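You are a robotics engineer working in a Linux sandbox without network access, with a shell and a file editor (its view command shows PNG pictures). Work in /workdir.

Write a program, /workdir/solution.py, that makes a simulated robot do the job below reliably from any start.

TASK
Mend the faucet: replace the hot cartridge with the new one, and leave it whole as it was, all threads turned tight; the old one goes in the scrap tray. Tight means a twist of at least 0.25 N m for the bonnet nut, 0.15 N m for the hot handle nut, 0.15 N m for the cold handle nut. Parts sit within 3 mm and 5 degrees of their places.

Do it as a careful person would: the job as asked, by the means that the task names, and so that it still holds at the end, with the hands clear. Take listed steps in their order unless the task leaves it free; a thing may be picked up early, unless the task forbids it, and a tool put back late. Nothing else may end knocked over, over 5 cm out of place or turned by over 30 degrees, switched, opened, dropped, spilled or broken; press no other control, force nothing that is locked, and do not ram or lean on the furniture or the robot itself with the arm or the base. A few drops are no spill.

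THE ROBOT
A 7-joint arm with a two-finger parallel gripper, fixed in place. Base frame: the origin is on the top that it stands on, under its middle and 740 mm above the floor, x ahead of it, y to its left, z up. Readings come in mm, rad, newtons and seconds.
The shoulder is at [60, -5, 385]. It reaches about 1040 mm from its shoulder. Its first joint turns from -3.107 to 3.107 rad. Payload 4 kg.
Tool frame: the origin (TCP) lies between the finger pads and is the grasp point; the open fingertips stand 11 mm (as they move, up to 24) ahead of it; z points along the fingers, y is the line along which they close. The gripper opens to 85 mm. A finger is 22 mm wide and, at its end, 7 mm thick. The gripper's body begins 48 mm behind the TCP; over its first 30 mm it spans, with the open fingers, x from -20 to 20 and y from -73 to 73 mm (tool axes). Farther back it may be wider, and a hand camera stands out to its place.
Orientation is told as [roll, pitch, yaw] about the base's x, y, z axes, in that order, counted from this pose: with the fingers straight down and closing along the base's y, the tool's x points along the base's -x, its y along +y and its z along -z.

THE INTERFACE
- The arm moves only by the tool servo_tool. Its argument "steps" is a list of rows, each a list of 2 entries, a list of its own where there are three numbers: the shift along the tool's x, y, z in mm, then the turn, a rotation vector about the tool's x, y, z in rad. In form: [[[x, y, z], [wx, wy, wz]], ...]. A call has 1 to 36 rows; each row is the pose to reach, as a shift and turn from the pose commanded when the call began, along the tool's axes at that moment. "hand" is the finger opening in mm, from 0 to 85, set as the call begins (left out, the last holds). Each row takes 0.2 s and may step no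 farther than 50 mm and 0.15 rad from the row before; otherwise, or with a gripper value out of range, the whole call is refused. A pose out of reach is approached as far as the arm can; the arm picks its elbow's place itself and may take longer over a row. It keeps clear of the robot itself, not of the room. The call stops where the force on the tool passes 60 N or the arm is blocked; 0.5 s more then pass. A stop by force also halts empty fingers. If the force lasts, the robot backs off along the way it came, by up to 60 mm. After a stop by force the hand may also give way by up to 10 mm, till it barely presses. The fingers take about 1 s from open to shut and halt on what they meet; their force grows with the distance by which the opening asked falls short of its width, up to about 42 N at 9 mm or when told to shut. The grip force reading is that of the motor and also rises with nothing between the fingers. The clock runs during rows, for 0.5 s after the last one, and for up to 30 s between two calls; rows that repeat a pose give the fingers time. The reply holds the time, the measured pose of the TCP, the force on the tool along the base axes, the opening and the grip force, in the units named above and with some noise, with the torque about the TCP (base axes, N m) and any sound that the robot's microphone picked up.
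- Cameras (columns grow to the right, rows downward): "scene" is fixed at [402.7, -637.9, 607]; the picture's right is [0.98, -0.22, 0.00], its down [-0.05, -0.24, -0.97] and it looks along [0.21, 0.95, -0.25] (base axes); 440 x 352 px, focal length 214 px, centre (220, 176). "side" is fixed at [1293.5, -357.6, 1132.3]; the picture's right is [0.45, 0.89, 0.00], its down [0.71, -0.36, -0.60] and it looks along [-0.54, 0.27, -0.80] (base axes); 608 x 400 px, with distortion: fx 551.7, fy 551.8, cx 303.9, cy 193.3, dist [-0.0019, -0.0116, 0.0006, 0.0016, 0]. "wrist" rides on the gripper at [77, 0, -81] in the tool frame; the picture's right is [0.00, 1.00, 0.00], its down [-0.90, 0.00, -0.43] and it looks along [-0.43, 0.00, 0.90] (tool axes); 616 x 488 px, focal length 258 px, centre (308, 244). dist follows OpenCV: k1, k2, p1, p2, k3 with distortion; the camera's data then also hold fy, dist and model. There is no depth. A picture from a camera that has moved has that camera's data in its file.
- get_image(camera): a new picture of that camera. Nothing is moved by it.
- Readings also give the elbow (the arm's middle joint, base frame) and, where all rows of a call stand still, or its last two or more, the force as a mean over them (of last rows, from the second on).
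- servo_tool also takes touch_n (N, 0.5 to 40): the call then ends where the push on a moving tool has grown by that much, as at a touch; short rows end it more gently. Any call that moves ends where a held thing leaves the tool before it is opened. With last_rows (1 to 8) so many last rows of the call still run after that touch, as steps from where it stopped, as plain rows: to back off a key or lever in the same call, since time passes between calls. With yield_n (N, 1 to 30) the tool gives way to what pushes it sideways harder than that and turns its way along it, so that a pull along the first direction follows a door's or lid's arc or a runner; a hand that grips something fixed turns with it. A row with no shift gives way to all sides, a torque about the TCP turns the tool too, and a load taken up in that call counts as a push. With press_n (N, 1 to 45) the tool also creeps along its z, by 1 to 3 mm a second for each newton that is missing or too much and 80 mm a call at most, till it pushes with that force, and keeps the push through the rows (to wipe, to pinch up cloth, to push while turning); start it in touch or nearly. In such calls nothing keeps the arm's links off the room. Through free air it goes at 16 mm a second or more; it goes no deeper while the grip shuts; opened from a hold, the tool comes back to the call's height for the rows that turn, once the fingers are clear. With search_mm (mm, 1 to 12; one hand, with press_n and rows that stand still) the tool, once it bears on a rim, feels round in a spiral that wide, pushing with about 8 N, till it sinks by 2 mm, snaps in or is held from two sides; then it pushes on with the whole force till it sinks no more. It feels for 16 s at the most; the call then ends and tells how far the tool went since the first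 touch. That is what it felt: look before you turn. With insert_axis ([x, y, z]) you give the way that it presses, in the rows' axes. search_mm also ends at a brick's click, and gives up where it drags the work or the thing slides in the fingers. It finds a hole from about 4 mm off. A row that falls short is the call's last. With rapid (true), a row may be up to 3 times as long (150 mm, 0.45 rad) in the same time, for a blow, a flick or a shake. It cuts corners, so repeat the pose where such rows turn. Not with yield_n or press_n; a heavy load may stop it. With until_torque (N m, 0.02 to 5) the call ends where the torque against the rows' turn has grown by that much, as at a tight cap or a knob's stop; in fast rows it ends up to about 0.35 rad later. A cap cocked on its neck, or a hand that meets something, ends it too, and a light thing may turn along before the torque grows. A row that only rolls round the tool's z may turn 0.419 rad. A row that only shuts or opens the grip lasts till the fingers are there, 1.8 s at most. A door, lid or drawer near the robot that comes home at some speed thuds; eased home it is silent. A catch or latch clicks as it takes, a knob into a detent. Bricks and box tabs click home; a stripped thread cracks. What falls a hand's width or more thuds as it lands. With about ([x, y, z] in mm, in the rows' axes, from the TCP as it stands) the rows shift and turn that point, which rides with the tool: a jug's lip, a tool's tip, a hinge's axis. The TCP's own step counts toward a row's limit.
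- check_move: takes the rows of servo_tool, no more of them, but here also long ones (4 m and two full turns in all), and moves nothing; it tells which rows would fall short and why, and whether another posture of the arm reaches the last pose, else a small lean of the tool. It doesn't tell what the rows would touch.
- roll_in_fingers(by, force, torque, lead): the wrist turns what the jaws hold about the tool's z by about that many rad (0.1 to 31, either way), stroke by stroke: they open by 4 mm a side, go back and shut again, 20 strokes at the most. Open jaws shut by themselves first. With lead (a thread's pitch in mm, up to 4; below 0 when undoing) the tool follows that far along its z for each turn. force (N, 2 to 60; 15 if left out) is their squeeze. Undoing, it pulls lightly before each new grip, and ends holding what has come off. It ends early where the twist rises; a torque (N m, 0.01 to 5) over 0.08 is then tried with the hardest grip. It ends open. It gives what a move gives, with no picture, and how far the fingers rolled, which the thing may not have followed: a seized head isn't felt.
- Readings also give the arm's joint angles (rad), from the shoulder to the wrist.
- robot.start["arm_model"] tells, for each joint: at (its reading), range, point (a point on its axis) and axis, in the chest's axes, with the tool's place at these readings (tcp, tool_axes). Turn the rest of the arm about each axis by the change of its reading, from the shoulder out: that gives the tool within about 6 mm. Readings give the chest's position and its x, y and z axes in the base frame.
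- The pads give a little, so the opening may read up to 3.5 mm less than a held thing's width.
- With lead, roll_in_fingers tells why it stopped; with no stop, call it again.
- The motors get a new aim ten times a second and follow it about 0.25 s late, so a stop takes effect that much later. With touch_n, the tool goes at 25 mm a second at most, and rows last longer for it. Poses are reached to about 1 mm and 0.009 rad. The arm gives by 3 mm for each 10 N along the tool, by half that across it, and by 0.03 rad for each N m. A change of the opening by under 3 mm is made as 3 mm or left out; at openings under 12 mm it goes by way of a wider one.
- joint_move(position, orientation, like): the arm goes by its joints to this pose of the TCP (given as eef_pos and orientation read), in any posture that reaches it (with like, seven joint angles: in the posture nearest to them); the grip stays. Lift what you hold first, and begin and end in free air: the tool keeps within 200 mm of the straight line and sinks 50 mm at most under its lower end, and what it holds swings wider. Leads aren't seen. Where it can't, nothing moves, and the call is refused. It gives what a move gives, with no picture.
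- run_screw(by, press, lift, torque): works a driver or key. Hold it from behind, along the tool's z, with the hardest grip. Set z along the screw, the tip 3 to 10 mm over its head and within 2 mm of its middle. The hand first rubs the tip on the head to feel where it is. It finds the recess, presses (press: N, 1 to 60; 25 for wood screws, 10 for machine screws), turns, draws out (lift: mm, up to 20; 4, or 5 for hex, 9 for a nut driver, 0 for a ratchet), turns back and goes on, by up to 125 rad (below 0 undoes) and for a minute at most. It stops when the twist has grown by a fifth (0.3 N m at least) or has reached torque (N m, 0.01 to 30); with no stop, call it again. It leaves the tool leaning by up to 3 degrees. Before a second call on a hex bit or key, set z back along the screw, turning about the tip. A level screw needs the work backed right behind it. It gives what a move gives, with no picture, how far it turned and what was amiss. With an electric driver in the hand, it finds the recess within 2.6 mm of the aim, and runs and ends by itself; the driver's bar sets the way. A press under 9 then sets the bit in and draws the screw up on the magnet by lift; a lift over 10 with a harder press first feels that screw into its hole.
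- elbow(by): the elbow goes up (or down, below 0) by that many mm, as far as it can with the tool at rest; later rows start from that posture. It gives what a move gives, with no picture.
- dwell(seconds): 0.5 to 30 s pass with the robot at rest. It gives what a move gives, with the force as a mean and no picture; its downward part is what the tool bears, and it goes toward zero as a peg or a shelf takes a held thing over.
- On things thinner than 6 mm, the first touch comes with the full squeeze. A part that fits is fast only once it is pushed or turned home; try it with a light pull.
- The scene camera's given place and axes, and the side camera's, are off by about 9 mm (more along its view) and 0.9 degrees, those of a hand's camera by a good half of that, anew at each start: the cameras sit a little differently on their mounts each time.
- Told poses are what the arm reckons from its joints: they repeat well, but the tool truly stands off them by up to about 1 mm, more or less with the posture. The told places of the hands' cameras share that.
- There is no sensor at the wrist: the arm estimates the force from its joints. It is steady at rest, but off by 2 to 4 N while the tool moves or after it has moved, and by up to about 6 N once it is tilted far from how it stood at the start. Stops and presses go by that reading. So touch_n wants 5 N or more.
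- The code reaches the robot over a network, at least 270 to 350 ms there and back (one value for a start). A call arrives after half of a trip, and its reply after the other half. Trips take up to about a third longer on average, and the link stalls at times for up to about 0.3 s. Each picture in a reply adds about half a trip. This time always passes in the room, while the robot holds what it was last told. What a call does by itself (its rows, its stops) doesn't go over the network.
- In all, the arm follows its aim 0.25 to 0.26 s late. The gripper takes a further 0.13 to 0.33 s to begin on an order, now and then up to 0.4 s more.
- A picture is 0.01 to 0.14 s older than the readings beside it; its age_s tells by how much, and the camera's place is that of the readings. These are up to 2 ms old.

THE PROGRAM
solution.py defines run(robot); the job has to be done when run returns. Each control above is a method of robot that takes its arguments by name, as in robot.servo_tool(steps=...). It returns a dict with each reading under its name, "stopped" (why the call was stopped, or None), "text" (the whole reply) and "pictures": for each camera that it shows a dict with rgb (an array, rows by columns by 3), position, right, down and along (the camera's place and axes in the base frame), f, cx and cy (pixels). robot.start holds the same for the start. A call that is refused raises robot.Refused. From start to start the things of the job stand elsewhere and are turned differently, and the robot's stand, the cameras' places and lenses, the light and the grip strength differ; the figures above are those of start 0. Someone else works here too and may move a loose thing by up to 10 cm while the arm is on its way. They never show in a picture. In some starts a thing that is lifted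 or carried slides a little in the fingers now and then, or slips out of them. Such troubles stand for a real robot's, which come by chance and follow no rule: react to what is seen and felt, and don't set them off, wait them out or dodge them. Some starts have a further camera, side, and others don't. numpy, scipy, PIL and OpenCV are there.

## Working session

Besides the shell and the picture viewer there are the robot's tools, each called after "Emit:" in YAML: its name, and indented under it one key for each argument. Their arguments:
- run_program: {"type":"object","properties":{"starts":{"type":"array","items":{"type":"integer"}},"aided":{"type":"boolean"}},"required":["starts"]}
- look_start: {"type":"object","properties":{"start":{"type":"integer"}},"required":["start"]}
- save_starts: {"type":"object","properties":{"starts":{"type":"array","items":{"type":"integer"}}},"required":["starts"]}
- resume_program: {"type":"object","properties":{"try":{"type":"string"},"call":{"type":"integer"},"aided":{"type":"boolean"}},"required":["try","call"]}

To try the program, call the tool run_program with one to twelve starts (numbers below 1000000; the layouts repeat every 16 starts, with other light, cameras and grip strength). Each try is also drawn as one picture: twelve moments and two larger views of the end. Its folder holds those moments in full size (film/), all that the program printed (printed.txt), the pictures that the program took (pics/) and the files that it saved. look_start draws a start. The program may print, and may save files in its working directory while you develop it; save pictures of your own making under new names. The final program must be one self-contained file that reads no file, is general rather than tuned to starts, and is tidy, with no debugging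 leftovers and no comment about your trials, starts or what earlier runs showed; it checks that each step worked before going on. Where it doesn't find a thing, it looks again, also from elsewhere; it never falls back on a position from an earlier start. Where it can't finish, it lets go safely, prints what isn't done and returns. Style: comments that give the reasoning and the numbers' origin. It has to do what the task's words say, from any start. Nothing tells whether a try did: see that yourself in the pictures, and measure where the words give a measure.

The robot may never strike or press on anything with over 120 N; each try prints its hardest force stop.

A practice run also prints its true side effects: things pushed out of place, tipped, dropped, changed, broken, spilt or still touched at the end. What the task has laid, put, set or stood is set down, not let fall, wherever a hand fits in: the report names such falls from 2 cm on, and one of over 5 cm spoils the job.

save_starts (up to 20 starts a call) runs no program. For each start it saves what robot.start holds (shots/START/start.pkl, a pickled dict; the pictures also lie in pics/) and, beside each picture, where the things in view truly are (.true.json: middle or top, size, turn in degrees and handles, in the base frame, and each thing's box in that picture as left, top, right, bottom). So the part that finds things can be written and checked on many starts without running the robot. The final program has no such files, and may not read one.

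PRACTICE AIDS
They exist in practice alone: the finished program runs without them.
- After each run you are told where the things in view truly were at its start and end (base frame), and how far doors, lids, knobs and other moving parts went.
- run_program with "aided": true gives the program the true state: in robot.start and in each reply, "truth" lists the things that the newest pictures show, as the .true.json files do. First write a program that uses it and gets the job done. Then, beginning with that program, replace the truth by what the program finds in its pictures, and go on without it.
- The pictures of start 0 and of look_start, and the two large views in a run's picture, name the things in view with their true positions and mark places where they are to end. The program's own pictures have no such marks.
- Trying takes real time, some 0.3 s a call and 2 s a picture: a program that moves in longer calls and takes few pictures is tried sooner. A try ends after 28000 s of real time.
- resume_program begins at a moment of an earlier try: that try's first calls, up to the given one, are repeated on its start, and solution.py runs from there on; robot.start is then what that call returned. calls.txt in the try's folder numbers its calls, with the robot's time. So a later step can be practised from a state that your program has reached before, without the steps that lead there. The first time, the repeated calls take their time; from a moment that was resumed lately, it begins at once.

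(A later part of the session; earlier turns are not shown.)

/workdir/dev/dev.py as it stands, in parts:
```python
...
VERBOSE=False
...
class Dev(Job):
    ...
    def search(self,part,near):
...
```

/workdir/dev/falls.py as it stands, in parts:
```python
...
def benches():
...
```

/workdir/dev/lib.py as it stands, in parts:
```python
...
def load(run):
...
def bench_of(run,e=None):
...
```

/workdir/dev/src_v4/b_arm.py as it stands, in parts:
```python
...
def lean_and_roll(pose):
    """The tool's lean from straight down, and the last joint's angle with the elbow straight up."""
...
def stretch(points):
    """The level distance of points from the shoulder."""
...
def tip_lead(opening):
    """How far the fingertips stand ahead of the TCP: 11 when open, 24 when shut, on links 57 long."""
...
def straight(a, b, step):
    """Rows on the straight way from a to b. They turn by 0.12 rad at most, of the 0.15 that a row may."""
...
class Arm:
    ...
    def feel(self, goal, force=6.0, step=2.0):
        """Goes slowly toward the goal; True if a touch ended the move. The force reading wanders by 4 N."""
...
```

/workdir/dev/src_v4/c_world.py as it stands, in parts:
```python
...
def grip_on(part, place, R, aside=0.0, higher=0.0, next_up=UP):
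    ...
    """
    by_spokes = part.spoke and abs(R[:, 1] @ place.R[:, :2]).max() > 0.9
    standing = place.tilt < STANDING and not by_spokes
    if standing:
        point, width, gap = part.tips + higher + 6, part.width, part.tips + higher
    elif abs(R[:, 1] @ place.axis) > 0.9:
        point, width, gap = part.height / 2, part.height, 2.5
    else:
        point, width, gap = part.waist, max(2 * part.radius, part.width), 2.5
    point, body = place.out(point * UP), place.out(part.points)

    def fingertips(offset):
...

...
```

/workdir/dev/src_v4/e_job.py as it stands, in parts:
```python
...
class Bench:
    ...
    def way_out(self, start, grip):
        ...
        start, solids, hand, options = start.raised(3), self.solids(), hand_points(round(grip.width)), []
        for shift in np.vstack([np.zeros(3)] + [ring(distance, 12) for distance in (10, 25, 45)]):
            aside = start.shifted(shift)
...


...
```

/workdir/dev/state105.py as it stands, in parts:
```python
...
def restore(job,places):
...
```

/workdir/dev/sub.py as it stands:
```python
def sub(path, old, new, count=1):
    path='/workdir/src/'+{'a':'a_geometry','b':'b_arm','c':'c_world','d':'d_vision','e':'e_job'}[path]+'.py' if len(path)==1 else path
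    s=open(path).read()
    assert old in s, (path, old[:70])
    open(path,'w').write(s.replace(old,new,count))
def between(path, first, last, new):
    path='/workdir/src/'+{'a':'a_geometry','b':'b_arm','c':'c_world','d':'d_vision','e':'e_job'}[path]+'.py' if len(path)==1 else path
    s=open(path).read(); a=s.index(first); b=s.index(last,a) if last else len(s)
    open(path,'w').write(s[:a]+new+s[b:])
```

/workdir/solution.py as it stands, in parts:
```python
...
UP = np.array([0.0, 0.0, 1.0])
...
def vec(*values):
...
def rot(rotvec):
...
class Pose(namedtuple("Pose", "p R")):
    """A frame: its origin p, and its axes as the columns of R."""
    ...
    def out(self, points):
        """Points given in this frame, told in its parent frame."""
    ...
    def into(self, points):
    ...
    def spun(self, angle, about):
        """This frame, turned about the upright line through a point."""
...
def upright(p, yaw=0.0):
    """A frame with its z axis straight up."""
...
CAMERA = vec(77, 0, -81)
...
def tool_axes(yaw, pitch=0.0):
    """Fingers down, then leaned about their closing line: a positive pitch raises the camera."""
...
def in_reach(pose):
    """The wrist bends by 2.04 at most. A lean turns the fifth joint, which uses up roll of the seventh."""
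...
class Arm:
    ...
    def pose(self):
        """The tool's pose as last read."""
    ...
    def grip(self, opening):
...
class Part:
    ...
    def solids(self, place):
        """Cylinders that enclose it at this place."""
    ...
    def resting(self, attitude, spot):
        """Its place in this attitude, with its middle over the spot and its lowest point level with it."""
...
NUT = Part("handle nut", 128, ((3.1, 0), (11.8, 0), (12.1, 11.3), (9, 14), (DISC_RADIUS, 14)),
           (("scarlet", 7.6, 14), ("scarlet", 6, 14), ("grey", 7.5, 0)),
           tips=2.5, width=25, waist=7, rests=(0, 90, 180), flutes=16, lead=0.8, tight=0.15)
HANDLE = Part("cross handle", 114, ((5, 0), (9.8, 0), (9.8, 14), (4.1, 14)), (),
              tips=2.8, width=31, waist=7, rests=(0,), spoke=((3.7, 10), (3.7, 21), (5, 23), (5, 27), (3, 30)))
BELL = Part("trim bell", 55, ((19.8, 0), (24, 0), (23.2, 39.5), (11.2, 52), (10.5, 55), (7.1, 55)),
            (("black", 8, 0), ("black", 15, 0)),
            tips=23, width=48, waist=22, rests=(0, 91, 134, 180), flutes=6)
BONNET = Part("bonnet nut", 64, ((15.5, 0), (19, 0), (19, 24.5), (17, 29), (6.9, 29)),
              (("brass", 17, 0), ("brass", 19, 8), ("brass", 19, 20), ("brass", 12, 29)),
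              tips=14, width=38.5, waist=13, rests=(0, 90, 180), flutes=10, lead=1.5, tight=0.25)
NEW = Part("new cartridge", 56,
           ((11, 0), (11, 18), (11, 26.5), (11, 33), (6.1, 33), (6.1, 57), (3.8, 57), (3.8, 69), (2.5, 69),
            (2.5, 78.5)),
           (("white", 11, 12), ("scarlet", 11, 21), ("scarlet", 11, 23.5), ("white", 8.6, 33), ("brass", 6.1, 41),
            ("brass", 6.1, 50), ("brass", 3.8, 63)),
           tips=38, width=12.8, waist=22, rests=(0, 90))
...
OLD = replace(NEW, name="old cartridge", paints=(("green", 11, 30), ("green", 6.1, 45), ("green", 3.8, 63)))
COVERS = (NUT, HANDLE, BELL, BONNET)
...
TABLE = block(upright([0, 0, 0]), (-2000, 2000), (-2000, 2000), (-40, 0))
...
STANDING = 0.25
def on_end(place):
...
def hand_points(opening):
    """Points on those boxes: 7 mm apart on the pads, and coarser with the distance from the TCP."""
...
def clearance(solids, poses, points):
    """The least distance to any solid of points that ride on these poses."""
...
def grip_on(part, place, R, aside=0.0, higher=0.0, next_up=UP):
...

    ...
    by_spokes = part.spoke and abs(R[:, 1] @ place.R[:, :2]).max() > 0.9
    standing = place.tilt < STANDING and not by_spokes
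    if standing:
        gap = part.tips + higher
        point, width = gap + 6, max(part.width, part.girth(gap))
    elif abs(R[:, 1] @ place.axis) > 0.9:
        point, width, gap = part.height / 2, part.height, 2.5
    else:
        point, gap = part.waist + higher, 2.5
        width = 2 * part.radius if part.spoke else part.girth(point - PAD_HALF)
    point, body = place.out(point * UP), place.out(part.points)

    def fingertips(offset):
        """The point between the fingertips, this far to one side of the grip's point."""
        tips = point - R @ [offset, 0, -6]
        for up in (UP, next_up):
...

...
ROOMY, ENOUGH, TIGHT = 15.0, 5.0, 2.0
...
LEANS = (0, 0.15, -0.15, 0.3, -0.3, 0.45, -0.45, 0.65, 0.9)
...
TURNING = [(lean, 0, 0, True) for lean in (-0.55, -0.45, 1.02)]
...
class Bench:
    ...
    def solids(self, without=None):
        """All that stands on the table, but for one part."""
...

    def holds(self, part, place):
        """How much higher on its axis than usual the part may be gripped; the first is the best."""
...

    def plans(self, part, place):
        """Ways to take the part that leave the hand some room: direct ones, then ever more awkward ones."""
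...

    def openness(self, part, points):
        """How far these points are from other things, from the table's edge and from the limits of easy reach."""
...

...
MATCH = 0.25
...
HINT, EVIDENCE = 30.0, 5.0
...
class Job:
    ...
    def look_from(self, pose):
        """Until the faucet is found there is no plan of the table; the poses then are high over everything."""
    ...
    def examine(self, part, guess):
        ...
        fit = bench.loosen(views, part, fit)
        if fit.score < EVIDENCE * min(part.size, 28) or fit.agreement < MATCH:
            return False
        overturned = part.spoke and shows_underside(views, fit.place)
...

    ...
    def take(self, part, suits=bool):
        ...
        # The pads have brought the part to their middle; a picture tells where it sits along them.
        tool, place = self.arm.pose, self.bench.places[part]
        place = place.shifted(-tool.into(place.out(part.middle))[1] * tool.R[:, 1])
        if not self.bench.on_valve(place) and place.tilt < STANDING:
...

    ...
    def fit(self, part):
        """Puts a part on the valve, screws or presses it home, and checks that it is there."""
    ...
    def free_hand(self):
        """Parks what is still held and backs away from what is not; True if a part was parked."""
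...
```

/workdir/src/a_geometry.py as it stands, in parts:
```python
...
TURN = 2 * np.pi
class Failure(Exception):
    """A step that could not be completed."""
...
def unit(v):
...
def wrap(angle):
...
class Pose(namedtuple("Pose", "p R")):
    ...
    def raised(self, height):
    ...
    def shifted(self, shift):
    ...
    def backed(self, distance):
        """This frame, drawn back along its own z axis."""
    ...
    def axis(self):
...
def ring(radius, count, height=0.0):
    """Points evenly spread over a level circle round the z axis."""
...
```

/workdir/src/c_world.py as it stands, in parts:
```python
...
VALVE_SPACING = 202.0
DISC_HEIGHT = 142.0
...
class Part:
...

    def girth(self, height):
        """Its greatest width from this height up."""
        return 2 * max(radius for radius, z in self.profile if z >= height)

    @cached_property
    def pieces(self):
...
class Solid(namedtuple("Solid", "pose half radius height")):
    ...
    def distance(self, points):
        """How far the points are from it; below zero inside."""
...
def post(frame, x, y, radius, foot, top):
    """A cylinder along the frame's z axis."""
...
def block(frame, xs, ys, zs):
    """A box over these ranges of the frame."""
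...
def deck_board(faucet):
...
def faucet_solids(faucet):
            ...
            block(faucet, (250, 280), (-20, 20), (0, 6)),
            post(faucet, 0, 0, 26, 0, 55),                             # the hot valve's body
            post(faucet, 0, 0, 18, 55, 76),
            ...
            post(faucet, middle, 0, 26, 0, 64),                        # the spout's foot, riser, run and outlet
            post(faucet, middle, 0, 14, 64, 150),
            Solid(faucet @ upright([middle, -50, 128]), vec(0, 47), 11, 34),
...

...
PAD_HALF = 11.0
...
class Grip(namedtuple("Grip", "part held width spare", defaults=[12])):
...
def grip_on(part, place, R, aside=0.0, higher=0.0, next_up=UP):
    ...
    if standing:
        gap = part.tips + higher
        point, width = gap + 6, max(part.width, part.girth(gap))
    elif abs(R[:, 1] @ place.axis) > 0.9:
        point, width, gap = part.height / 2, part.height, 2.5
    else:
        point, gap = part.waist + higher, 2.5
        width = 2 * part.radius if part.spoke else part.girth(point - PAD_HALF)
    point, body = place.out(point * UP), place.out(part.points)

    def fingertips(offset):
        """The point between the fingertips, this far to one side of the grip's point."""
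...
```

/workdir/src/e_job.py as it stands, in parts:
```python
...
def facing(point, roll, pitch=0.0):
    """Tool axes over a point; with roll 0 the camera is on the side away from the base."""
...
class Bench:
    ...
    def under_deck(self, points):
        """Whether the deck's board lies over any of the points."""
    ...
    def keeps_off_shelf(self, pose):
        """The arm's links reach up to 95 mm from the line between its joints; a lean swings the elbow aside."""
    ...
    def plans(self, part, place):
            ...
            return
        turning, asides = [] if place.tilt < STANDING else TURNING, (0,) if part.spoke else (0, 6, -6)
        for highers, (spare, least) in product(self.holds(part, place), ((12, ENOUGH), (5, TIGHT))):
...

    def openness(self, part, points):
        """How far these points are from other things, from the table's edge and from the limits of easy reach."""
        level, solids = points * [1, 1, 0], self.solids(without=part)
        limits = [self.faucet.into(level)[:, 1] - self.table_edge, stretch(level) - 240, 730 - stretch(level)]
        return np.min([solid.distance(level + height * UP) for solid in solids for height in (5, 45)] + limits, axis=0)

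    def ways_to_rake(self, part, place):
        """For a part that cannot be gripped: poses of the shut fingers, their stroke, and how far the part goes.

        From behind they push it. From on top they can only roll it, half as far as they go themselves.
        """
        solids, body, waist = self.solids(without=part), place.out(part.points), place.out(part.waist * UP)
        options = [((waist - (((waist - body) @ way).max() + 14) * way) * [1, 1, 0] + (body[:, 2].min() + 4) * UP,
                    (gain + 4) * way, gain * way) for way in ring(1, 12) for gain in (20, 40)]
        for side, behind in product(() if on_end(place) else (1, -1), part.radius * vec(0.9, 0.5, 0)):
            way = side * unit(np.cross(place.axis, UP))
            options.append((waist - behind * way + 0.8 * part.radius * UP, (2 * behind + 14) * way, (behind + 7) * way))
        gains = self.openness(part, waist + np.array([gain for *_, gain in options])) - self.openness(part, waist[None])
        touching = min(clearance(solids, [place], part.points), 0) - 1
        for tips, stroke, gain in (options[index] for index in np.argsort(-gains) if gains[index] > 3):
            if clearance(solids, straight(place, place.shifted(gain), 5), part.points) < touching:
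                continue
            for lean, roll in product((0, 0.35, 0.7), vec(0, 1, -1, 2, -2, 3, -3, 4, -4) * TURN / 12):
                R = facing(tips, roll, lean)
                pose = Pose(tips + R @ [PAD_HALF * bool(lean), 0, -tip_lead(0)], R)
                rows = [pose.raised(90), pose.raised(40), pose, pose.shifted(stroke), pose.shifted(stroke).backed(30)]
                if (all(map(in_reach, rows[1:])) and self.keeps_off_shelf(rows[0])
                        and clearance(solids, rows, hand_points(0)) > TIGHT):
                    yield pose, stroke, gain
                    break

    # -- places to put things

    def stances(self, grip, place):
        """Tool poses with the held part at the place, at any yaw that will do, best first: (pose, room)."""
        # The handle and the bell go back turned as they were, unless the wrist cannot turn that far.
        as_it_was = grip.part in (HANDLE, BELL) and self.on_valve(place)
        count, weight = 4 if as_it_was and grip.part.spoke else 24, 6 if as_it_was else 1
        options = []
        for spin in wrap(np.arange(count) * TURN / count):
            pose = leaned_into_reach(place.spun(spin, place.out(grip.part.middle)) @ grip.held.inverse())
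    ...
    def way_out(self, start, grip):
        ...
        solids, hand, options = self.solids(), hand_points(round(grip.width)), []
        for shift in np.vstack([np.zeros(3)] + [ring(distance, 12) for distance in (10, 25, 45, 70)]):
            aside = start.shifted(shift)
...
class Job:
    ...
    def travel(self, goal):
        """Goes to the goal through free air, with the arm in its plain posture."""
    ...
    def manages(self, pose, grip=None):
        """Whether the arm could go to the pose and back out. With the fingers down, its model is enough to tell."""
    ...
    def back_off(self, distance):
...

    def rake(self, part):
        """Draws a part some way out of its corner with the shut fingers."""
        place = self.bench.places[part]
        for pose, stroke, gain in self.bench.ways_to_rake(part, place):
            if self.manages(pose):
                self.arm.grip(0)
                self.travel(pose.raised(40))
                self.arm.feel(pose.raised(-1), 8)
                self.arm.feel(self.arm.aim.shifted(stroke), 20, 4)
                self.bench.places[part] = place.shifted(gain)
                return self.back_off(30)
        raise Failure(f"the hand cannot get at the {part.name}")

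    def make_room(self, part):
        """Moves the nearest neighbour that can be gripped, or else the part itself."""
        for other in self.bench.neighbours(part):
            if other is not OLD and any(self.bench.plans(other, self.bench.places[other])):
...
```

```bash
cd /workdir && python3 - <<'E'
exec(open('/workdir/dev/sub.py').read())
between('e','    def holds(self, part, place):','    def plans(self, part, place):','''    def end_plans(self, part, place):
        """A cartridge that lies in a corner is drawn out by an end. Pads that meet it askew swing it square."""
        for swivel, lean, higher in product((0, 0.4, -0.4, 0.8, -0.8), LEANS, (50, -12)):
            swung = place.spun(swivel, place.out((part.waist + higher) * UP))
            if not swivel or clearance(self.solids(without=part), [swung], part.points) > 0:
                plan = self.plan(part, swung, lean, 6 * np.sign(lean), higher, spare=6 + 18 * abs(swivel))
                if plan and plan.room >= TIGHT:
                    yield plan

''')
between('e','        turning, asides = ','    def openness','''        standing = place.tilt < STANDING
        turning, asides = [] if standing else TURNING, (0,) if part.spoke else (0, 6, -6)
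        holds = [(0, 10) if standing and part.height > 50 else (0,)]
        # A cartridge's body just fits under the deck. Pulled by the shank it would cock and jam there.
        if part not in COVERS and standing and self.under_deck(place.out(part.points)):
            holds.insert(0, (-24,))
        for highers, (spare, least) in product(holds, ((12, ENOUGH), (5, TIGHT))):
            kinds = sorted(product(LEANS, asides, highers), key=lambda kind: np.abs(kind) @ [1, 1 / 25, 1 / 30])
            plans = (self.plan(part, place, *kind, spare=spare) for kind in turning + kinds)
            yield from (plan for plan in plans if plan and plan.room >= least)
        if part not in COVERS and not on_end(place):
            yield from self.end_plans(part, place)

''')
sub('e','''        tool, place = self.arm.pose, self.bench.places[part]
''','''        tool, place = self.arm.pose, plan.pose @ plan.grip.held
''')
sub('e','''        if fit.score < EVIDENCE * min(part.size, 28) or fit.agreement < MATCH:
''','''        # What is half hidden can only give half the evidence.
        if fit.score < EVIDENCE * min(part.size, 28) * np.clip(fit.shown / 0.7, 0.5, 1) or fit.agreement < MATCH:
''')
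E
dev/py <<'E'
import time
b=bench_of('037_start105'); F=b.faucet
b.places={BELL:upright([406,40,0]),HANDLE:upright([276,167,0],np.radians(76)),BONNET:upright([326,-51,0]),NUT:upright([326,33,0]),OLD:upright([704,437,4])}
P=vec(490,326,11)
b.places[NEW]=place=NEW.resting(rot(np.radians(88)*UP)@rot([0,np.pi/2,0]),P*[1,1,0])
t=time.time()
for p in islice(b.plans(NEW,place),8): print(round(p.room,1),np.round(F.into(p.pose.out([0,0,24]))),np.round(p.pose.axis,2),p.grip.width,p.grip.opening,np.round(place.into(p.pose.out([0,0,24]))),round(time.time()-t,1))
E
cat > dev/t9.py <<'E'
class Resumed(Dev):
    def __init__(self,robot):
        super().__init__(robot)
        restore(self,{BELL:upright([406,40,0]),HANDLE:upright([276,167,0],np.radians(76)),BONNET:upright([326,-51,0]),NUT:upright([326,33,0]),OLD:upright([704,437,4])})
    def first(self): 
        self.free_hand(); self.search(NEW,self.arm.pose.p)
    def steps(self): return [('x',self.first)]+super().steps()[6:7]
Job=Resumed; VERBOSE=True
E
cat src/*.py dev/log.py dev/dev.py dev/state105.py dev/t9.py > solution.py
```

```text
(no output)
```

Emit:
resume_program:
  try: "036_start105"
  call: 267
  aided: true

```text
start 105: the program ran to its end; ended at 658 s after 39 calls; force stops 0; side effects: none; picture: runs/043_start105/film.png
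truly, at the start (base frame, mm): new cartridge middle [398.0, 254.0, 40.0], turned 173.0 degrees; trim bell middle [395.0, 169.0, 83.0], turned 45.0 degrees; cross handle middle [395.0, 169.0, 121.0], turned 45.0 degrees; trim bell middle [538.0, 312.0, 83.0], turned 45.0 degrees; cross handle middle [538.0, 312.0, 121.0], turned 45.0 degrees; hot handle nut middle [395.0, 169.0, 135.0], turned 45.0 degrees; cold handle nut middle [538.0, 312.0, 135.0], turned 45.0 degrees; scrap tray inside top [714.0, 430.0, 4.0], turned 74.0 degrees; leaflet middle [277.0, 392.0, 133.0], turned 45.0 degrees
truly, at the end (base frame, mm): new cartridge middle [491.0, 325.0, 11.0], turned 179.0 degrees; trim bell middle [406.0, 40.0, 28.0], turned 101.0 degrees; cross handle middle [276.0, 167.0, 7.0], turned 76.0 degrees; trim bell middle [538.0, 312.0, 83.0], turned 45.0 degrees; cross handle middle [538.0, 312.0, 121.0], turned 45.0 degrees; bonnet nut middle [326.0, -51.0, 15.0], turned -19.0 degrees; hot handle nut middle [326.0, 33.0, 7.0], turned -13.0 degrees; cold handle nut middle [538.0, 312.0, 135.0], turned 45.0 degrees; hot cartridge middle [704.0, 437.0, 44.0], turned 43.0 degrees; scrap tray inside top [714.0, 430.0, 4.0], turned 74.0 degrees; leaflet middle [276.0, 392.0, 133.0], turned 45.0 degrees; scrap tray middle [714.0, 430.0, 14.0], turned 74.0 degrees
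  25 examine new cartridge off [1.0, -1.0, -0.0] t 90 vs 90 0.33 105
  37 examine new cartridge off [1.0, -1.0, -0.0] t 90 vs 90 0.35 111
  37 make room new cartridge [178.0, 43.0, 11.0]
Stopped: the hand cannot get at the new cartridge. Not done: fitting the new cartridge.
calls 39 cpu 31
```

```bash
cd /workdir && dev/py <<'E'
b=bench_of('037_start105'); F=b.faucet
b.places={BELL:upright([406,40,0]),HANDLE:upright([276,167,0],np.radians(76)),BONNET:upright([326,-51,0]),NUT:upright([326,33,0]),OLD:upright([704,437,4])}
P=vec(490,326,11)
b.places[NEW]=place=NEW.resting(rot(np.radians(88)*UP)@rot([0,np.pi/2,0]),P*[1,1,0])
S=b.solids(without=NEW)
for sw in (0.4,0.8):
  swung=place.spun(sw,place.out(72*UP)); print('swivel',sw,[round(s.distance(swung.out(NEW.points)).min(),1) for s in S if s.distance(swung.out(NEW.points)).min()<5])
  for lean in (0,0.15,0.3,0.45,-0.15,-0.3,-0.45):
    p=b.plan(NEW,swung,lean,6*np.sign(lean),50,spare=6+18*sw)
    print(lean,p and (round(p.room,1),np.round(F.into(p.pose.out([0,0,24]))),np.round(F.R.T@p.pose.axis,2),p.grip.opening))
E
cat > /tmp/v.py <<'E'
E
python3 - <<'E'
import cv2,glob
ims=[cv2.imread(f'/workdir/shots/{k}/pics/000_scene.png') if glob.glob(f'/workdir/shots/{k}/pics/000_scene.png') else None for k in range(16)]
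print(glob.glob('/workdir/shots/0/*'), glob.glob('/workdir/shots/0/*/*'))
E
```

```text
swivel 0.4 [np.float64(-11.9)]
0 (np.float64(-8.1), array([202.,  66.,   5.]), array([ 0.,  0., -1.]), 34)
0.15 (np.float64(-25.5), array([201.,  64.,   5.]), array([ 0.06,  0.14, -0.99]), 34)
0.3 (np.float64(-23.0), array([201.,  64.,   6.]), array([-0.12, -0.27, -0.96]), 34)
0.45 (np.float64(-9.2), array([201.,  64.,   7.]), array([-0.18, -0.4 , -0.9 ]), 34)
-0.15 (np.float64(-5.8), array([203.,  68.,   5.]), array([-0.06, -0.14, -0.99]), 34)
-0.3 (np.float64(-18.8), array([201.,  64.,   6.]), array([-0.12, -0.27, -0.96]), 34)
-0.45 (np.float64(-25.6), array([203.,  68.,   7.]), array([ 0.18,  0.4 , -0.9 ]), 34)
swivel 0.8 [np.float64(-22.0)]
0 (np.float64(-3.1), array([202.,  66.,   5.]), array([ 0.,  0., -1.]), 48)
0.15 (np.float64(-20.7), array([202.,  64.,   5.]), array([ 0.  ,  0.15, -0.99]), 48)
0.3 (np.float64(-19.2), array([202.,  64.,   6.]), array([-0.01, -0.3 , -0.96]), 48)
0.45 (np.float64(-8.8), array([202.,  63.,   7.]), array([-0.01, -0.43, -0.9 ]), 48)
-0.15 (np.float64(-7.7), array([202.,  68.,   5.]), array([-0.  , -0.15, -0.99]), 48)
-0.3 (np.float64(-21.2), array([202.,  64.,   6.]), array([-0.01, -0.3 , -0.96]), 48)
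-0.45 (np.float64(-25.3), array([202.,  69.,   7.]), array([ 0.01,  0.43, -0.9 ]), 48)
['/workdir/shots/0/start.pkl', '/workdir/shots/0/pics'] ['/workdir/shots/0/pics/000_wrist.true.json', '/workdir/shots/0/pics/000_scene.png', '/workdir/shots/0/pics/000_side.true.json', '/workdir/shots/0/pics/000_wrist.json', '/workdir/shots/0/pics/000_scene.json', '/workdir/shots/0/pics/000_scene.true.json', '/workdir/shots/0/pics/000_wrist.png', '/workdir/shots/0/pics/000_side.json', '/workdir/shots/0/pics/000_side.png']
```

```bash
cd /workdir && cat > dev/t10.py <<'E'
def run(robot):
    job=Job(robot)
    b=restore(job,{BELL:upright([406,40,0]),HANDLE:upright([276,167,0],np.radians(76)),BONNET:upright([326,-51,0]),NUT:upright([326,33,0]),OLD:upright([704,437,4])})
    job.free_hand(); job.arm.grip(85); F=b.faucet
    for x in (190,):
        for y,z,pitch in ((-150,60,-0.45),):
            pose=Pose(F.out([x,y,z]),tool_axes(F.yaw+np.pi/2,pitch)); print(in_reach(pose),clearance(b.solids()+[TABLE],[pose],hand_points(85)),F.into(pose.out(CAMERA)))
            job.look_from(pose)
E
cat src/*.py dev/state105.py dev/t10.py > solution.py
```

```text
(no output)
```

Emit:
resume_program:
  try: "036_start105"
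  call: 267

```text
start 105: the program ran to its end; ended at 580 s after 9 calls; force stops 0; side effects: none; picture: runs/044_start105/film.png
truly, at the start (base frame, mm): new cartridge middle [398.0, 254.0, 40.0], turned 173.0 degrees; trim bell middle [395.0, 169.0, 83.0], turned 45.0 degrees; cross handle middle [395.0, 169.0, 121.0], turned 45.0 degrees; trim bell middle [538.0, 312.0, 83.0], turned 45.0 degrees; cross handle middle [538.0, 312.0, 121.0], turned 45.0 degrees; hot handle nut middle [395.0, 169.0, 135.0], turned 45.0 degrees; cold handle nut middle [538.0, 312.0, 135.0], turned 45.0 degrees; scrap tray inside top [714.0, 430.0, 4.0], turned 74.0 degrees; leaflet middle [277.0, 392.0, 133.0], turned 45.0 degrees
truly, at the end (base frame, mm): new cartridge middle [491.0, 325.0, 11.0], turned 179.0 degrees; trim bell middle [406.0, 40.0, 28.0], turned 101.0 degrees; cross handle middle [276.0, 167.0, 7.0], turned 76.0 degrees; trim bell middle [538.0, 312.0, 83.0], turned 45.0 degrees; cross handle middle [538.0, 312.0, 121.0], turned 45.0 degrees; bonnet nut middle [326.0, -51.0, 15.0], turned -19.0 degrees; hot handle nut middle [326.0, 33.0, 7.0], turned -13.0 degrees; cold handle nut middle [538.0, 312.0, 135.0], turned 45.0 degrees; hot cartridge middle [704.0, 437.0, 44.0], turned 43.0 degrees; scrap tray inside top [714.0, 430.0, 4.0], turned 74.0 degrees; scrap tray middle [714.0, 430.0, 14.0], turned 74.0 degrees; leaflet middle [276.0, 392.0, 133.0], turned 45.0 degrees
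True 37.57544590102265 [ 190.00015602 -254.56680125   99.44386916]
```

```bash
cd /workdir && ls runs/044_start105/pics | tail -3; python3 - <<'E'
import cv2,glob,numpy as np
f=sorted(glob.glob('/workdir/runs/044_start105/pics/*wrist.png'))[-1]
im=cv2.imread(f); im=(255*(im/255.)**0.6).astype(np.uint8)
cv2.imwrite('/tmp/a.png',cv2.resize(im,None,fx=2,fy=2,interpolation=cv2.INTER_CUBIC))
E
```

```text
323_wrist.json
323_wrist.png
```

View /tmp/a.png

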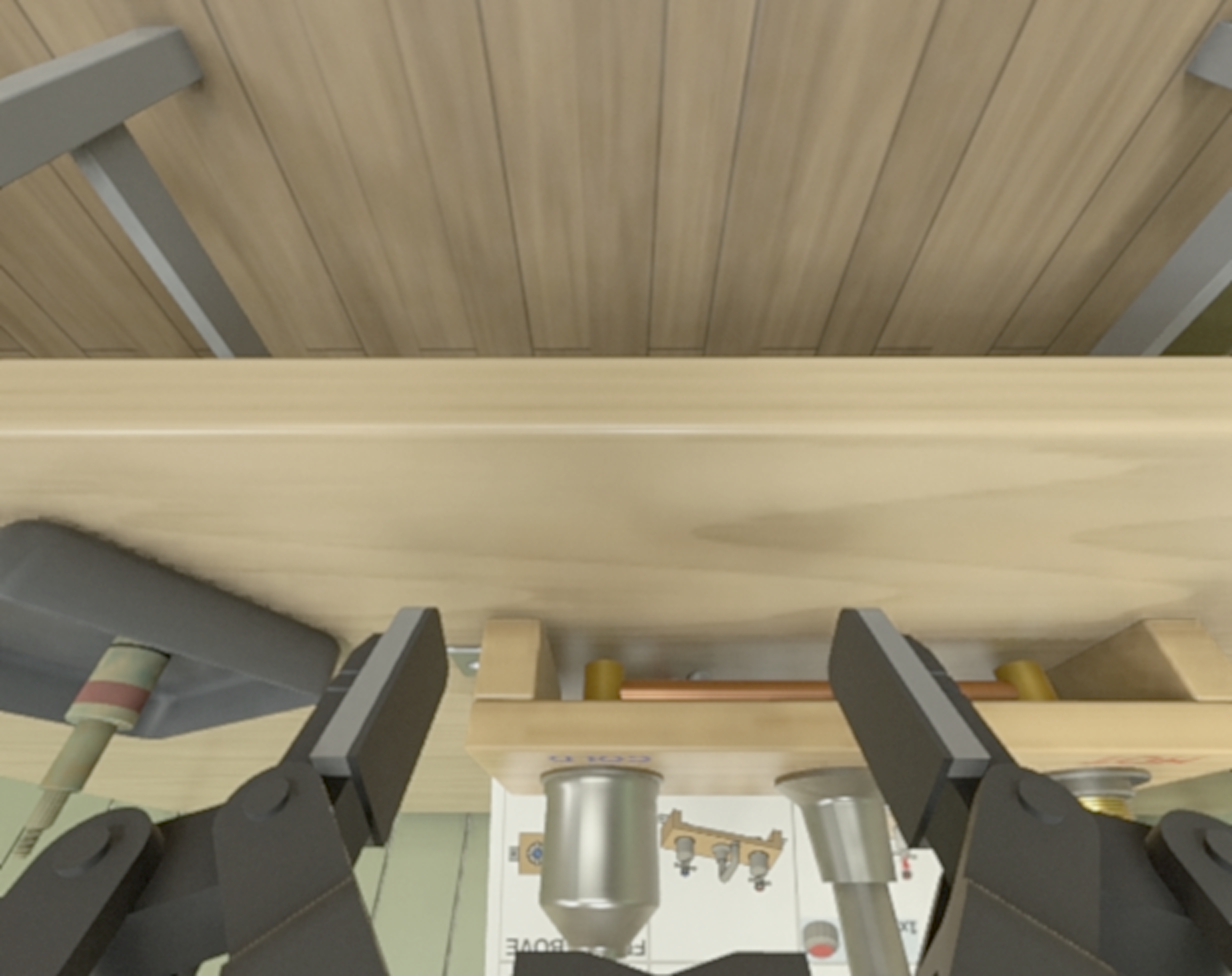

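```bash
cd /workdir && python3 - <<'E'
exec(open('/workdir/dev/sub.py').read())
between('e','    def end_plans(self, part, place):','    def plans(self, part, place):','')
sub('e','''        if part not in COVERS and not on_end(place):
            yield from self.end_plans(part, place)
''','')
sub('e','''        tool, place = self.arm.pose, plan.pose @ plan.grip.held
''','''        tool, place = self.arm.pose, self.bench.places[part]
''')
sub('e','(10, 25, 45, 70)','(10, 25, 45)')
# grips: only the standing body grip needs another width
sub('c','''    def girth(self, height):
        """Its greatest width from this height up."""
        return 2 * max(radius for radius, z in self.profile if z >= height)

''','')
sub('c','''        gap = part.tips + higher
        point, width = gap + 6, max(part.width, part.girth(gap))
''','''        point, width, gap = part.tips + higher + 6, part.width if higher >= 0 else 2 * part.radius, part.tips + higher
''')
sub('c','''        point, gap = part.waist + higher, 2.5
        width = 2 * part.radius if part.spoke else part.girth(point - PAD_HALF)
''','''        point, width, gap = part.waist, max(2 * part.radius, part.width), 2.5
''')
between('c','            post(faucet, 0, 0, 26, 0, 55), ','            post(faucet, middle, 0, 14, 64, 150),','''            block(faucet, (-10, 212), (-7, 7), (0, 35)),               # the pipe under the deck
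            post(faucet, 0, 0, 26, 35, 55),                            # the hot valve's body
            post(faucet, 0, 0, 18, 55, 76),
            post(faucet, VALVE_SPACING, 0, 30, 35, DISC_HEIGHT),       # the cold valve
            post(faucet, middle, 0, 26, 35, 64),                       # the spout's foot, riser, run and outlet
''')
between('e','    def openness(self, part, points):','    # -- places to put things','''    def openness(self, part, points):
        """How far these points are from other things, from the table's edge and from the limits of easy reach."""
        level, board = points * [1, 1, 0], deck_board(self.faucet)
        # The deck counts as a tall block, so that each step from under it is a gain.
        solids = self.solids(without=part) + [board._replace(pose=board.pose.raised(-150), height=300)]
        limits = [self.faucet.into(level)[:, 1] - self.table_edge, stretch(level) - 240, 730 - stretch(level)]
        return np.min([solid.distance(level + height * UP) for solid in solids for height in (5, 45)] + limits, axis=0)

    def ways_to_rake(self, part, place):
        """For a part that cannot be gripped: the tool's pose, its stroke, how far the part goes, and the opening.

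        From behind, shut fingers push it. From on top they can only roll it, half as far as they go themselves.
        A cartridge that lies can also be pinched by an end, even askew, and dragged.
        """
        solids, body, waist = self.solids(without=part), place.out(part.points), place.out(part.waist * UP)
        low = (body[:, 2].min() + 4) * UP
        options = [((waist - (((waist - body) @ way).max() + 14) * way) * [1, 1, 0] + low,
                    (gain + 4) * way, gain * way, 0) for way in ring(1, 12) for gain in (20, 40)]
        for side, behind in product(() if on_end(place) else (1, -1), part.radius * vec(0.9, 0.5, 0)):
            way = side * unit(np.cross(place.axis, UP))
            options.append((waist - behind * way + 0.8 * part.radius * UP, (2 * behind + 14) * way, (behind + 7) * way, 0))
        if part not in COVERS and not on_end(place):
            for (height, opening), way, gain in product(((0, 60), (part.height, 40)), ring(1, 12), (10, 25, 45)):
                options.append((place.out(height * UP) * [1, 1, 0] + low, gain * way, gain * way, opening))
        gains = self.openness(part, waist + np.array([option[2] for option in options])) - self.openness(part, waist[None])
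        touching = min(clearance(solids, [place], part.points), 0) - 1
        for tips, stroke, gain, opening in (options[index] for index in np.argsort(-gains) if gains[index] > 3):
            if clearance(solids, straight(place, place.shifted(gain), 5), part.points) < touching:
                continue
            for lean, roll in product((0, 0.35, 0.7), vec(0, 1, -1, 2, -2, 3, -3, 4, -4) * TURN / 12):
                R = facing(tips, roll, lean)
                pose = Pose(tips + R @ [PAD_HALF * bool(lean), 0, -tip_lead(0)], R)
                rows = [pose.raised(90), pose.raised(40), pose, pose.shifted(stroke), pose.shifted(stroke).backed(30)]
                if (all(map(in_reach, rows[1:])) and self.keeps_off_shelf(rows[0])
                        and (not opening or abs(R[:, 1] @ place.axis) < 0.75)
                        and clearance(solids, rows, hand_points(opening)) > TIGHT):
                    yield pose, stroke, gain, opening
                    break

''')
between('e','    def rake(self, part):','    def make_room','''    def rake(self, part):
        """Draws a part some way out of its corner with the fingertips."""
        place = self.bench.places[part]
        for pose, stroke, gain, opening in self.bench.ways_to_rake(part, place):
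            if self.manages(pose):
                self.arm.grip(opening)
                self.travel(pose.raised(40))
                self.arm.feel(pose.raised(-1), 8)
                self.arm.grip(0)
                self.arm.feel(self.arm.aim.shifted(stroke), 20, 4)
                self.arm.grip(opening)
                self.bench.places[part] = place.shifted(gain)
                return self.back_off(30)
        raise Failure(f"the hand cannot get at the {part.name}")

''')
E
sed -n 1,22p dev/falls.py; cat > dev/under.py <<'E'
exec(open('/workdir/dev/lib.py').read()); _c=clearance
exec(open('/workdir/dev/falls.py').read().split('\n',1)[1])
import time
def sim(b,place,log):
    for it in range(8):
        b.places[NEW]=place
        if any(b.plans(NEW,place)): return True
        w=next(b.ways_to_rake(NEW,place),None)
        if w is None: return False
        pose,stroke,gain,op=w; log.append((op,np.round(b.faucet.R.T@gain)[:2].tolist(),round(np.pi-pose.tilt,2)))
        place=place.shifted(gain)
        if op:
            pin=pose.shifted(stroke).out([0,0,24])*[1,1,0]; d=wrap(2*(np.arctan2(*pose.R[1::-1,1])+np.pi/2-np.arctan2(*place.axis[1::-1])))/2
            S=b.solids(without=NEW)
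            for k in range(10):
                nxt=place.spun(d/10,pin)
                if clearance(S,[nxt],NEW.points)<-0.5: break
                place=nxt
    return False
E
python3 - <<'E'
exec(open('/workdir/dev/under.py').read())
b=bench_of('037_start105'); F=b.faucet
b.places={BELL:upright([406,40,0]),HANDLE:upright([276,167,0],np.radians(76)),BONNET:upright([326,-51,0]),NUT:upright([326,33,0]),OLD:upright([704,437,4])}
place=NEW.resting(rot(np.radians(88)*UP)@rot([0,np.pi/2,0]),vec(490,326,0))
log=[]; t=time.time(); print(sim(b,place,log),log,time.time()-t)
E
```

```text
RUNS=['030_start48','030_start49','029_start2','030_start51','028_start4','030_start53','030_start54','030_start55','030_start56','022_start9','022_start10','025_start11','029_start12','028_start13','030_start62','030_start63']
def benches():
    if os.path.exists('/tmp/benches.pkl'): data=pickle.load(open('/tmp/benches.pkl','rb'))
    else:
        data=[]
        for r in RUNS:
            d=pickle.load(open(f'/workdir/runs/{r}/log.pkl','rb'))
            pl=next(e['places'] for e in d['log'] if e.get('places') and len(e['places'])==6 and e['places']['bonnet nut'][0][2]<30)
            d.pop('log'); d['places']=pl; data.append(d)
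        pickle.dump(data,open('/tmp/benches.pkl','wb'))
    out=[]
    for d in data:
        b=Bench(Pose(*d['faucet'])); b.tray=Pose(*d['tray']); b.leaflet=d['leaflet'] and Pose(*d['leaflet']); b.table_edge=d['edge']
        b.places={PARTS[k]:Pose(*v) for k,v in d['places'].items()}; out.append(b)
    return out
def fall(b,part,rng):
    solids=b.solids(without=part)
    while True:
        goal=b.faucet.into(b.places[part].p); p=b.faucet.out(goal*rng.uniform(0.3,1)*[1,1,0]+[*rng.normal(0,25,2),0])
        tilt=rng.choice([0,90,90,180] if part in (NUT,BELL,BONNET) else [0] if part is HANDLE else [90])
        a=rng.uniform(0,TURN); way=vec(np.cos(a),np.sin(a),0)
        R=rot((a+np.pi/2+rng.normal(0,0.5)+np.pi*rng.integers(2))*UP)@rot([0,np.radians(tilt),0])
False [] 6.2602832317352295
```

```bash
cd /workdir && python3 - <<'E'
exec(open('/workdir/dev/under.py').read())
b=bench_of('037_start105'); F=b.faucet
b.places={BELL:upright([406,40,0]),HANDLE:upright([276,167,0],np.radians(76)),BONNET:upright([326,-51,0]),NUT:upright([326,33,0]),OLD:upright([704,437,4])}
place=NEW.resting(rot(np.radians(88)*UP)@rot([0,np.pi/2,0]),vec(490,326,0))
S=b.solids(without=NEW)
tips=place.out(78.5*UP)*[1,1,0]+4*UP; print(F.into(tips), clearance(S,[place],NEW.points))
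for lean in (0,0.15,-0.15,0.35,-0.35):
  for yaw in range(0,360,15):
    R=tool_axes(F.yaw+np.radians(yaw),lean)
    if abs(R[:,1]@place.axis)>0.75: continue
    pose=Pose(tips+R@[0,0,-24],R)
    d=[s.distance(pose.out(hand_points(40))).min() for s in S]
    if min(d)>-6: print(lean,yaw,in_reach(pose),round(lean_and_roll(pose)[1],2),[(i,round(float(x),1)) for i,x in enumerate(d) if x<25])
E
```

```text
[206.47727003  70.43813242   4.        ] 1.878815851715757
0 255 True 1.39 [(1, -5.2), (3, 0.8), (9, 1.5), (14, 7.6), (15, 20.0)]
0 270 True 1.65 [(1, 0.4), (3, 6.5), (9, 2.5), (14, 9.2), (15, 21.8)]
```

```bash
cd /workdir && cat > /tmp/u.py <<'E'
exec(open('/workdir/dev/under.py').read())
import sys
rng=np.random.default_rng(int(sys.argv[1])); res=[]
for k,b in enumerate(benches()):
    if k%2!=int(sys.argv[2]): continue
    b.places.pop(NEW,None); S=b.solids()
    for n in range(5):
        while True:
            q=[rng.uniform(-20,220),rng.choice([-1,1])*rng.uniform(18,62),0]; a=rng.uniform(0,360)
            place=NEW.resting(rot((b.faucet.yaw+np.radians(a))*UP)@rot([0,np.pi/2,0]),b.faucet.out(q))
            if clearance(S,[place],NEW.points)>0: break
        log=[]; t=time.time(); ok=sim(b,place,log); out=abs(b.faucet.into(place.out([[0,0,0],[0,0,78.5]]))[:,1])-50
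        print(k,np.round(q[:2]),round(a),'out',np.round(out),ok,log,round(time.time()-t),flush=True)
E
(python3 /tmp/u.py 0 0 > /tmp/u0.txt &  python3 /tmp/u.py 1 1 > /tmp/u1.txt; wait); cat /tmp/u0.txt /tmp/u1.txt | sed 's/np.float64//g' | cut -c1-190
```

```text
0 [175. -58.] 218 out [-16.  33.] False [] 10
0 [155.  59.] 294 out [ 45. -27.] True [(0, [15.0, 7.0], (0.0))] 8
0 [155.  56.] 195 out [16. -4.] False [] 7
0 [ 52. -37.] 10 out [ -6. -20.] False [] 9
0 [ 10. -46.] 222 out [-30.  23.] False [] 12
2 [72. 62.] 353 out [17.  7.] False [] 8
2 [145.  48.] 140 out [-27.  24.] False [] 10
2 [ 54. -57.] 336 out [-9. 23.] False [] 9
2 [123.  35.] 320 out [ 10. -40.] False [] 11
2 [ 35. -45.] 30 out [ 15. -24.] False [] 9
4 [131.  37.] 344 out [ -2. -24.] False [] 11
4 [100.  37.] 223 out [ 14. -40.] False [] 12
4 [ 80. -49.] 336 out [-17.  16.] False [] 15
4 [ 8. 50.] 334 out [ 17. -17.] False [] 11
4 [172.  59.] 96 out [-30.  48.] False [(40, [-3.0, 10.0], (0.35)), (40, [-32.0, 32.0], (0.35)), (0, [15.0, -8.0], (0.0))] 15
6 [109.  59.] 15 out [-1. 19.] False [] 9
6 [156. -45.] 10 out [  2. -12.] False [] 11
6 [153. -51.] 185 out [-2.  4.] False [] 10
6 [130. -60.] 133 out [ 39. -19.] False [] 12
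6 [113. -55.] 52 out [ 36. -26.] False [] 12
8 [78. 58.] 16 out [-2. 19.] False [] 9
8 [177.  55.] 4 out [2. 7.] False [] 10
8 [46. 60.] 46 out [-19.  38.] False [] 9
8 [ 83. -61.] 279 out [-28.  50.] False [] 11
8 [175. -60.] 333 out [-7. 28.] False [] 11
10 [160.  56.] 89 out [-33.  45.] True [(40, [0.0, 45.0], (0.0)), (40, [39.0, 22.0], (0.0))] 3
10 [75. 58.] 202 out [23. -7.] False [] 1
10 [119.  41.] 188 out [ -3. -15.] False [] 7
10 [  1. -61.] 206 out [-6. 28.] False [] 3
10 [27. 44.] 346 out [  4. -15.] False [] 3
12 [93. 52.] 330 out [ 22. -18.] False [] 10
12 [90. 53.] 33 out [-19.  24.] False [] 9
12 [97. 26.] 347 out [-15. -33.] False [] 11
12 [125.  58.] 23 out [-7. 24.] False [] 9
12 [110.  36.] 0 out [-14. -14.] False [] 10
14 [159. -55.] 50 out [ 36. -25.] False [] 11
14 [149. -61.] 304 out [-21.  44.] False [] 10
14 [82. 61.] 351 out [17.  5.] False [] 6
14 [101.  58.] 171 out [ 2. 14.] False [] 8
14 [187.  49.] 106 out [-39.  37.] False [(40, [13.0, 22.0], (0.35))] 16
1 [103.  24.] 342 out [-13. -38.] False [] 10
1 [ 29. -30.] 270 out [-40.  19.] False [] 2
1 [ 47. -61.] 346 out [ 2. 21.] False [] 8
1 [ 19. -41.] 42 out [ 17. -35.] False [] 10
1 [130.  52.] 221 out [ 28. -23.] True [(60, [-0.0, 45.0], (0.0))] 1
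3 [122.  55.] 183 out [7. 3.] False [] 9
3 [103. -51.] 53 out [ 33. -30.] False [] 12
3 [177. -53.] 69 out [ 39. -34.] False [] 11
3 [185.  57.] 170 out [-0. 13.] False [] 8
3 [133.  53.] 347 out [12. -5.] False [] 10
5 [ 16. -57.] 152 out [ 26. -11.] False [] 6
5 [201.  57.] 238 out [ 40. -26.] True [(60, [-0.0, 45.0], (0.0))] 1
5 [39. 52.] 76 out [-36.  40.] False [] 8
5 [180. -54.] 59 out [ 38. -29.] False [] 12
5 [ 71. -47.] 155 out [ 13. -20.] False [] 10
7 [188.  46.] 292 out [ 32. -41.] False [] 8
7 [62. 27.] 359 out [-22. -24.] False [] 9
7 [42. 49.] 46 out [-30.  27.] False [] 10
7 [ 89. -55.] 262 out [-34.  44.] False [] 12
7 [ 55. -43.] 350 out [-14.   0.] False [] 11
9 [166. -51.] 215 out [-21.  24.] False [] 13
9 [101. -53.] 106 out [ 40. -35.] False [] 14
9 [165.  25.] 347 out [-17. -34.] False [] 11
9 [36. 55.] 140 out [-20.  30.] False [] 12
9 [54. 35.] 339 out [ -0. -29.] False [] 11
11 [ 28. -51.] 130 out [ 32. -29.] False [] 13
11 [101. -40.] 350 out [-17.  -3.] False [] 11
11 [ 49. -51.] 159 out [ 15. -13.] False [] 11
11 [125. -46.] 131 out [ 26. -34.] False [] 14
11 [125. -50.] 217 out [-23.  24.] False [] 13
13 [49. 52.] 90 out [-37.  42.] True [(40, [5.0, 9.0], (0.35)), (40, [-22.0, 39.0], (0.0))] 13
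13 [107.  45.] 12 out [-13.   3.] False [] 12
13 [ 25. -43.] 57 out [ 26. -40.] True [(60, [-0.0, -10.0], (0.35))] 10
13 [109. -60.] 343 out [-1. 21.] False [] 10
13 [171. -48.] 304 out [-35.  30.] True [(40, [-0.0, -25.0], (0.7)), (40, [-0.0, -45.0], (0.0))] 5
15 [136. -45.] 12 out [  3. -14.] False [] 11
15 [ 80. -57.] 114 out [ 43. -29.] False [] 11
15 [ 2. 51.] 122 out [-32.  35.] False [] 7
15 [92. 46.] 222 out [ 22. -30.] False [] 8
15 [200. -48.] 59 out [ 32. -35.] False [] 3
```

```bash
cd /workdir && dev/py <<'E'
import collections
N=collections.Counter()
for f in sorted(glob.glob('/workdir/runs/*/log.pkl')):
    run=f.split('/')[-2]
    if int(run[:3])<17: continue
    src=open(f'/workdir/runs/{run}/solution.py').read()
    if 'Exerciser' in src or 'Resumed' in src: continue
    try: d=pickle.load(open(f,'rb'))
    except Exception: continue
    if 'faucet' not in d: continue
    F=Pose(*d['faucet']); L=d['log']; N['runs']+=1; last=-99
    for i,e in enumerate(L):
        if 'eef_pos' in e and i and 'eef_pos' in e and ('left the tool' in (e['text'] or '')) and i>last+8:
            last=i; prev=[x for x in L[:i] if x.get('truth') and 'eef_pos' in x][-1]
            tcp=np.array(prev['eef_pos']); ts=[t for t in prev['truth'] if 'tray' not in t['name'] and 'leaflet' not in t['name']]
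            w=prev['opening']; name={0:'cartridge'}.get(0) if w<23 else 'nut' if w<27 else 'handle' if w<34 else 'bonnet' if w<42 else 'bell'
            key={'cartridge':'cartridge','nut':'hot handle nut','handle':'cross handle','bonnet':'bonnet','bell':'trim bell'}[name]
            later=[x for x in L[i+1:i+22] if x.get('truth')]
            ends={}
            for x in later[3:]:
                for t in x['truth']:
                    if key in t['name'] and np.linalg.norm(F.into(t['centre'])[:2]-[202,0])>5: ends[t['name']]=(np.round(F.into(t['centre'])).tolist(),t['tilt'])
            st=[s for s in e['stack'] if s not in('servo','follow','glide','<lambda>','carry','picture','line')][:2]
            print(run,e['n'],name,'/'.join(st),'at',np.round(F.into(e['eef_pos'])).tolist(),'o',e['opening'],list(ends.values()))
print(N)
E
```

```text
018_start10 328 bell pick_up/fit at [-25.0, 191.0, 98.0] o 34.1 []
018_start11 457 nut pick_up/fit at [-145.0, -47.0, 93.0] o 0.0 []
018_start4 149 bonnet travel/set_down at [200.0, 131.0, 159.0] o 14.3 []
020_start5 153 handle feel/set_down at [98.0, 133.0, 38.0] o 0.0 [([98.0, 134.0, 7.0], 0)]
022_start10 134 bonnet lift_off/take at [0.0, -0.0, 186.0] o 3.1 [([-0.0, -0.0, 84.0], 0)]
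022_start4 146 cartridge travel/look_from at [-8.0, -1.0, 252.0] o 0.0 [([160.0, -82.0, 40.0], 0), ([1.0, 2.0, 97.0], 5)]
028_start20 87 handle travel/set_down at [95.0, 117.0, 203.0] o 0.0 [([319.0, 99.0, 7.0], 0)]
028_start20 261 bonnet travel/put_on at [34.0, 191.0, 153.0] o 21.7 [([19.0, 188.0, 15.0], 0)]
028_start20 442 handle travel/put_on at [160.0, 90.0, 209.0] o 0.0 [([276.0, 203.0, 7.0], 0)]
028_start4 342 nut travel/put_on at [5.0, 115.0, 198.0] o 0.0 [([8.0, 148.0, 7.0], 180)]
030_start49 84 nut travel/set_down at [6.0, 116.0, 119.0] o 0.0 [([-20.0, 127.0, 7.0], 0)]
030_start49 155 bell travel/set_down at [65.0, 115.0, 119.0] o 36.0 [([10.0, 214.0, 24.0], 90)]
030_start51 270 bell travel/put_on at [95.0, 131.0, 196.0] o 34.4 [([-49.0, 183.0, 24.0], 90)]
030_start54 90 handle feel/set_down at [-70.0, 117.0, 42.0] o 0.0 [([-70.0, 116.0, 7.0], 0)]
030_start63 242 bonnet travel/put_on at [7.0, -75.0, 219.0] o 15.2 [([-51.0, -103.0, 19.0], 90)]
034_start61 322 handle travel/put_on at [-48.0, 60.0, 192.0] o 0.0 [([-110.0, 18.0, 7.0], 0)]
037_start105 243 cartridge lift_off/take at [68.0, 95.0, 91.0] o 0.0 [([62.0, 58.0, 40.0], 0)]
037_start105 279 cartridge lift_off/take at [58.0, 90.0, 78.0] o 0.0 [([62.0, 58.0, 40.0], 0)]
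037_start105 317 cartridge lift_off/take at [67.0, 95.0, 90.0] o 0.0 [([61.0, 59.0, 40.0], 0)]
037_start107 193 cartridge lift_off/take at [45.0, -109.0, 104.0] o 8.0 [([33.0, -107.0, 40.0], 0), ([371.0, -10.0, 44.0], 0)]
Counter({'runs': 45})
```

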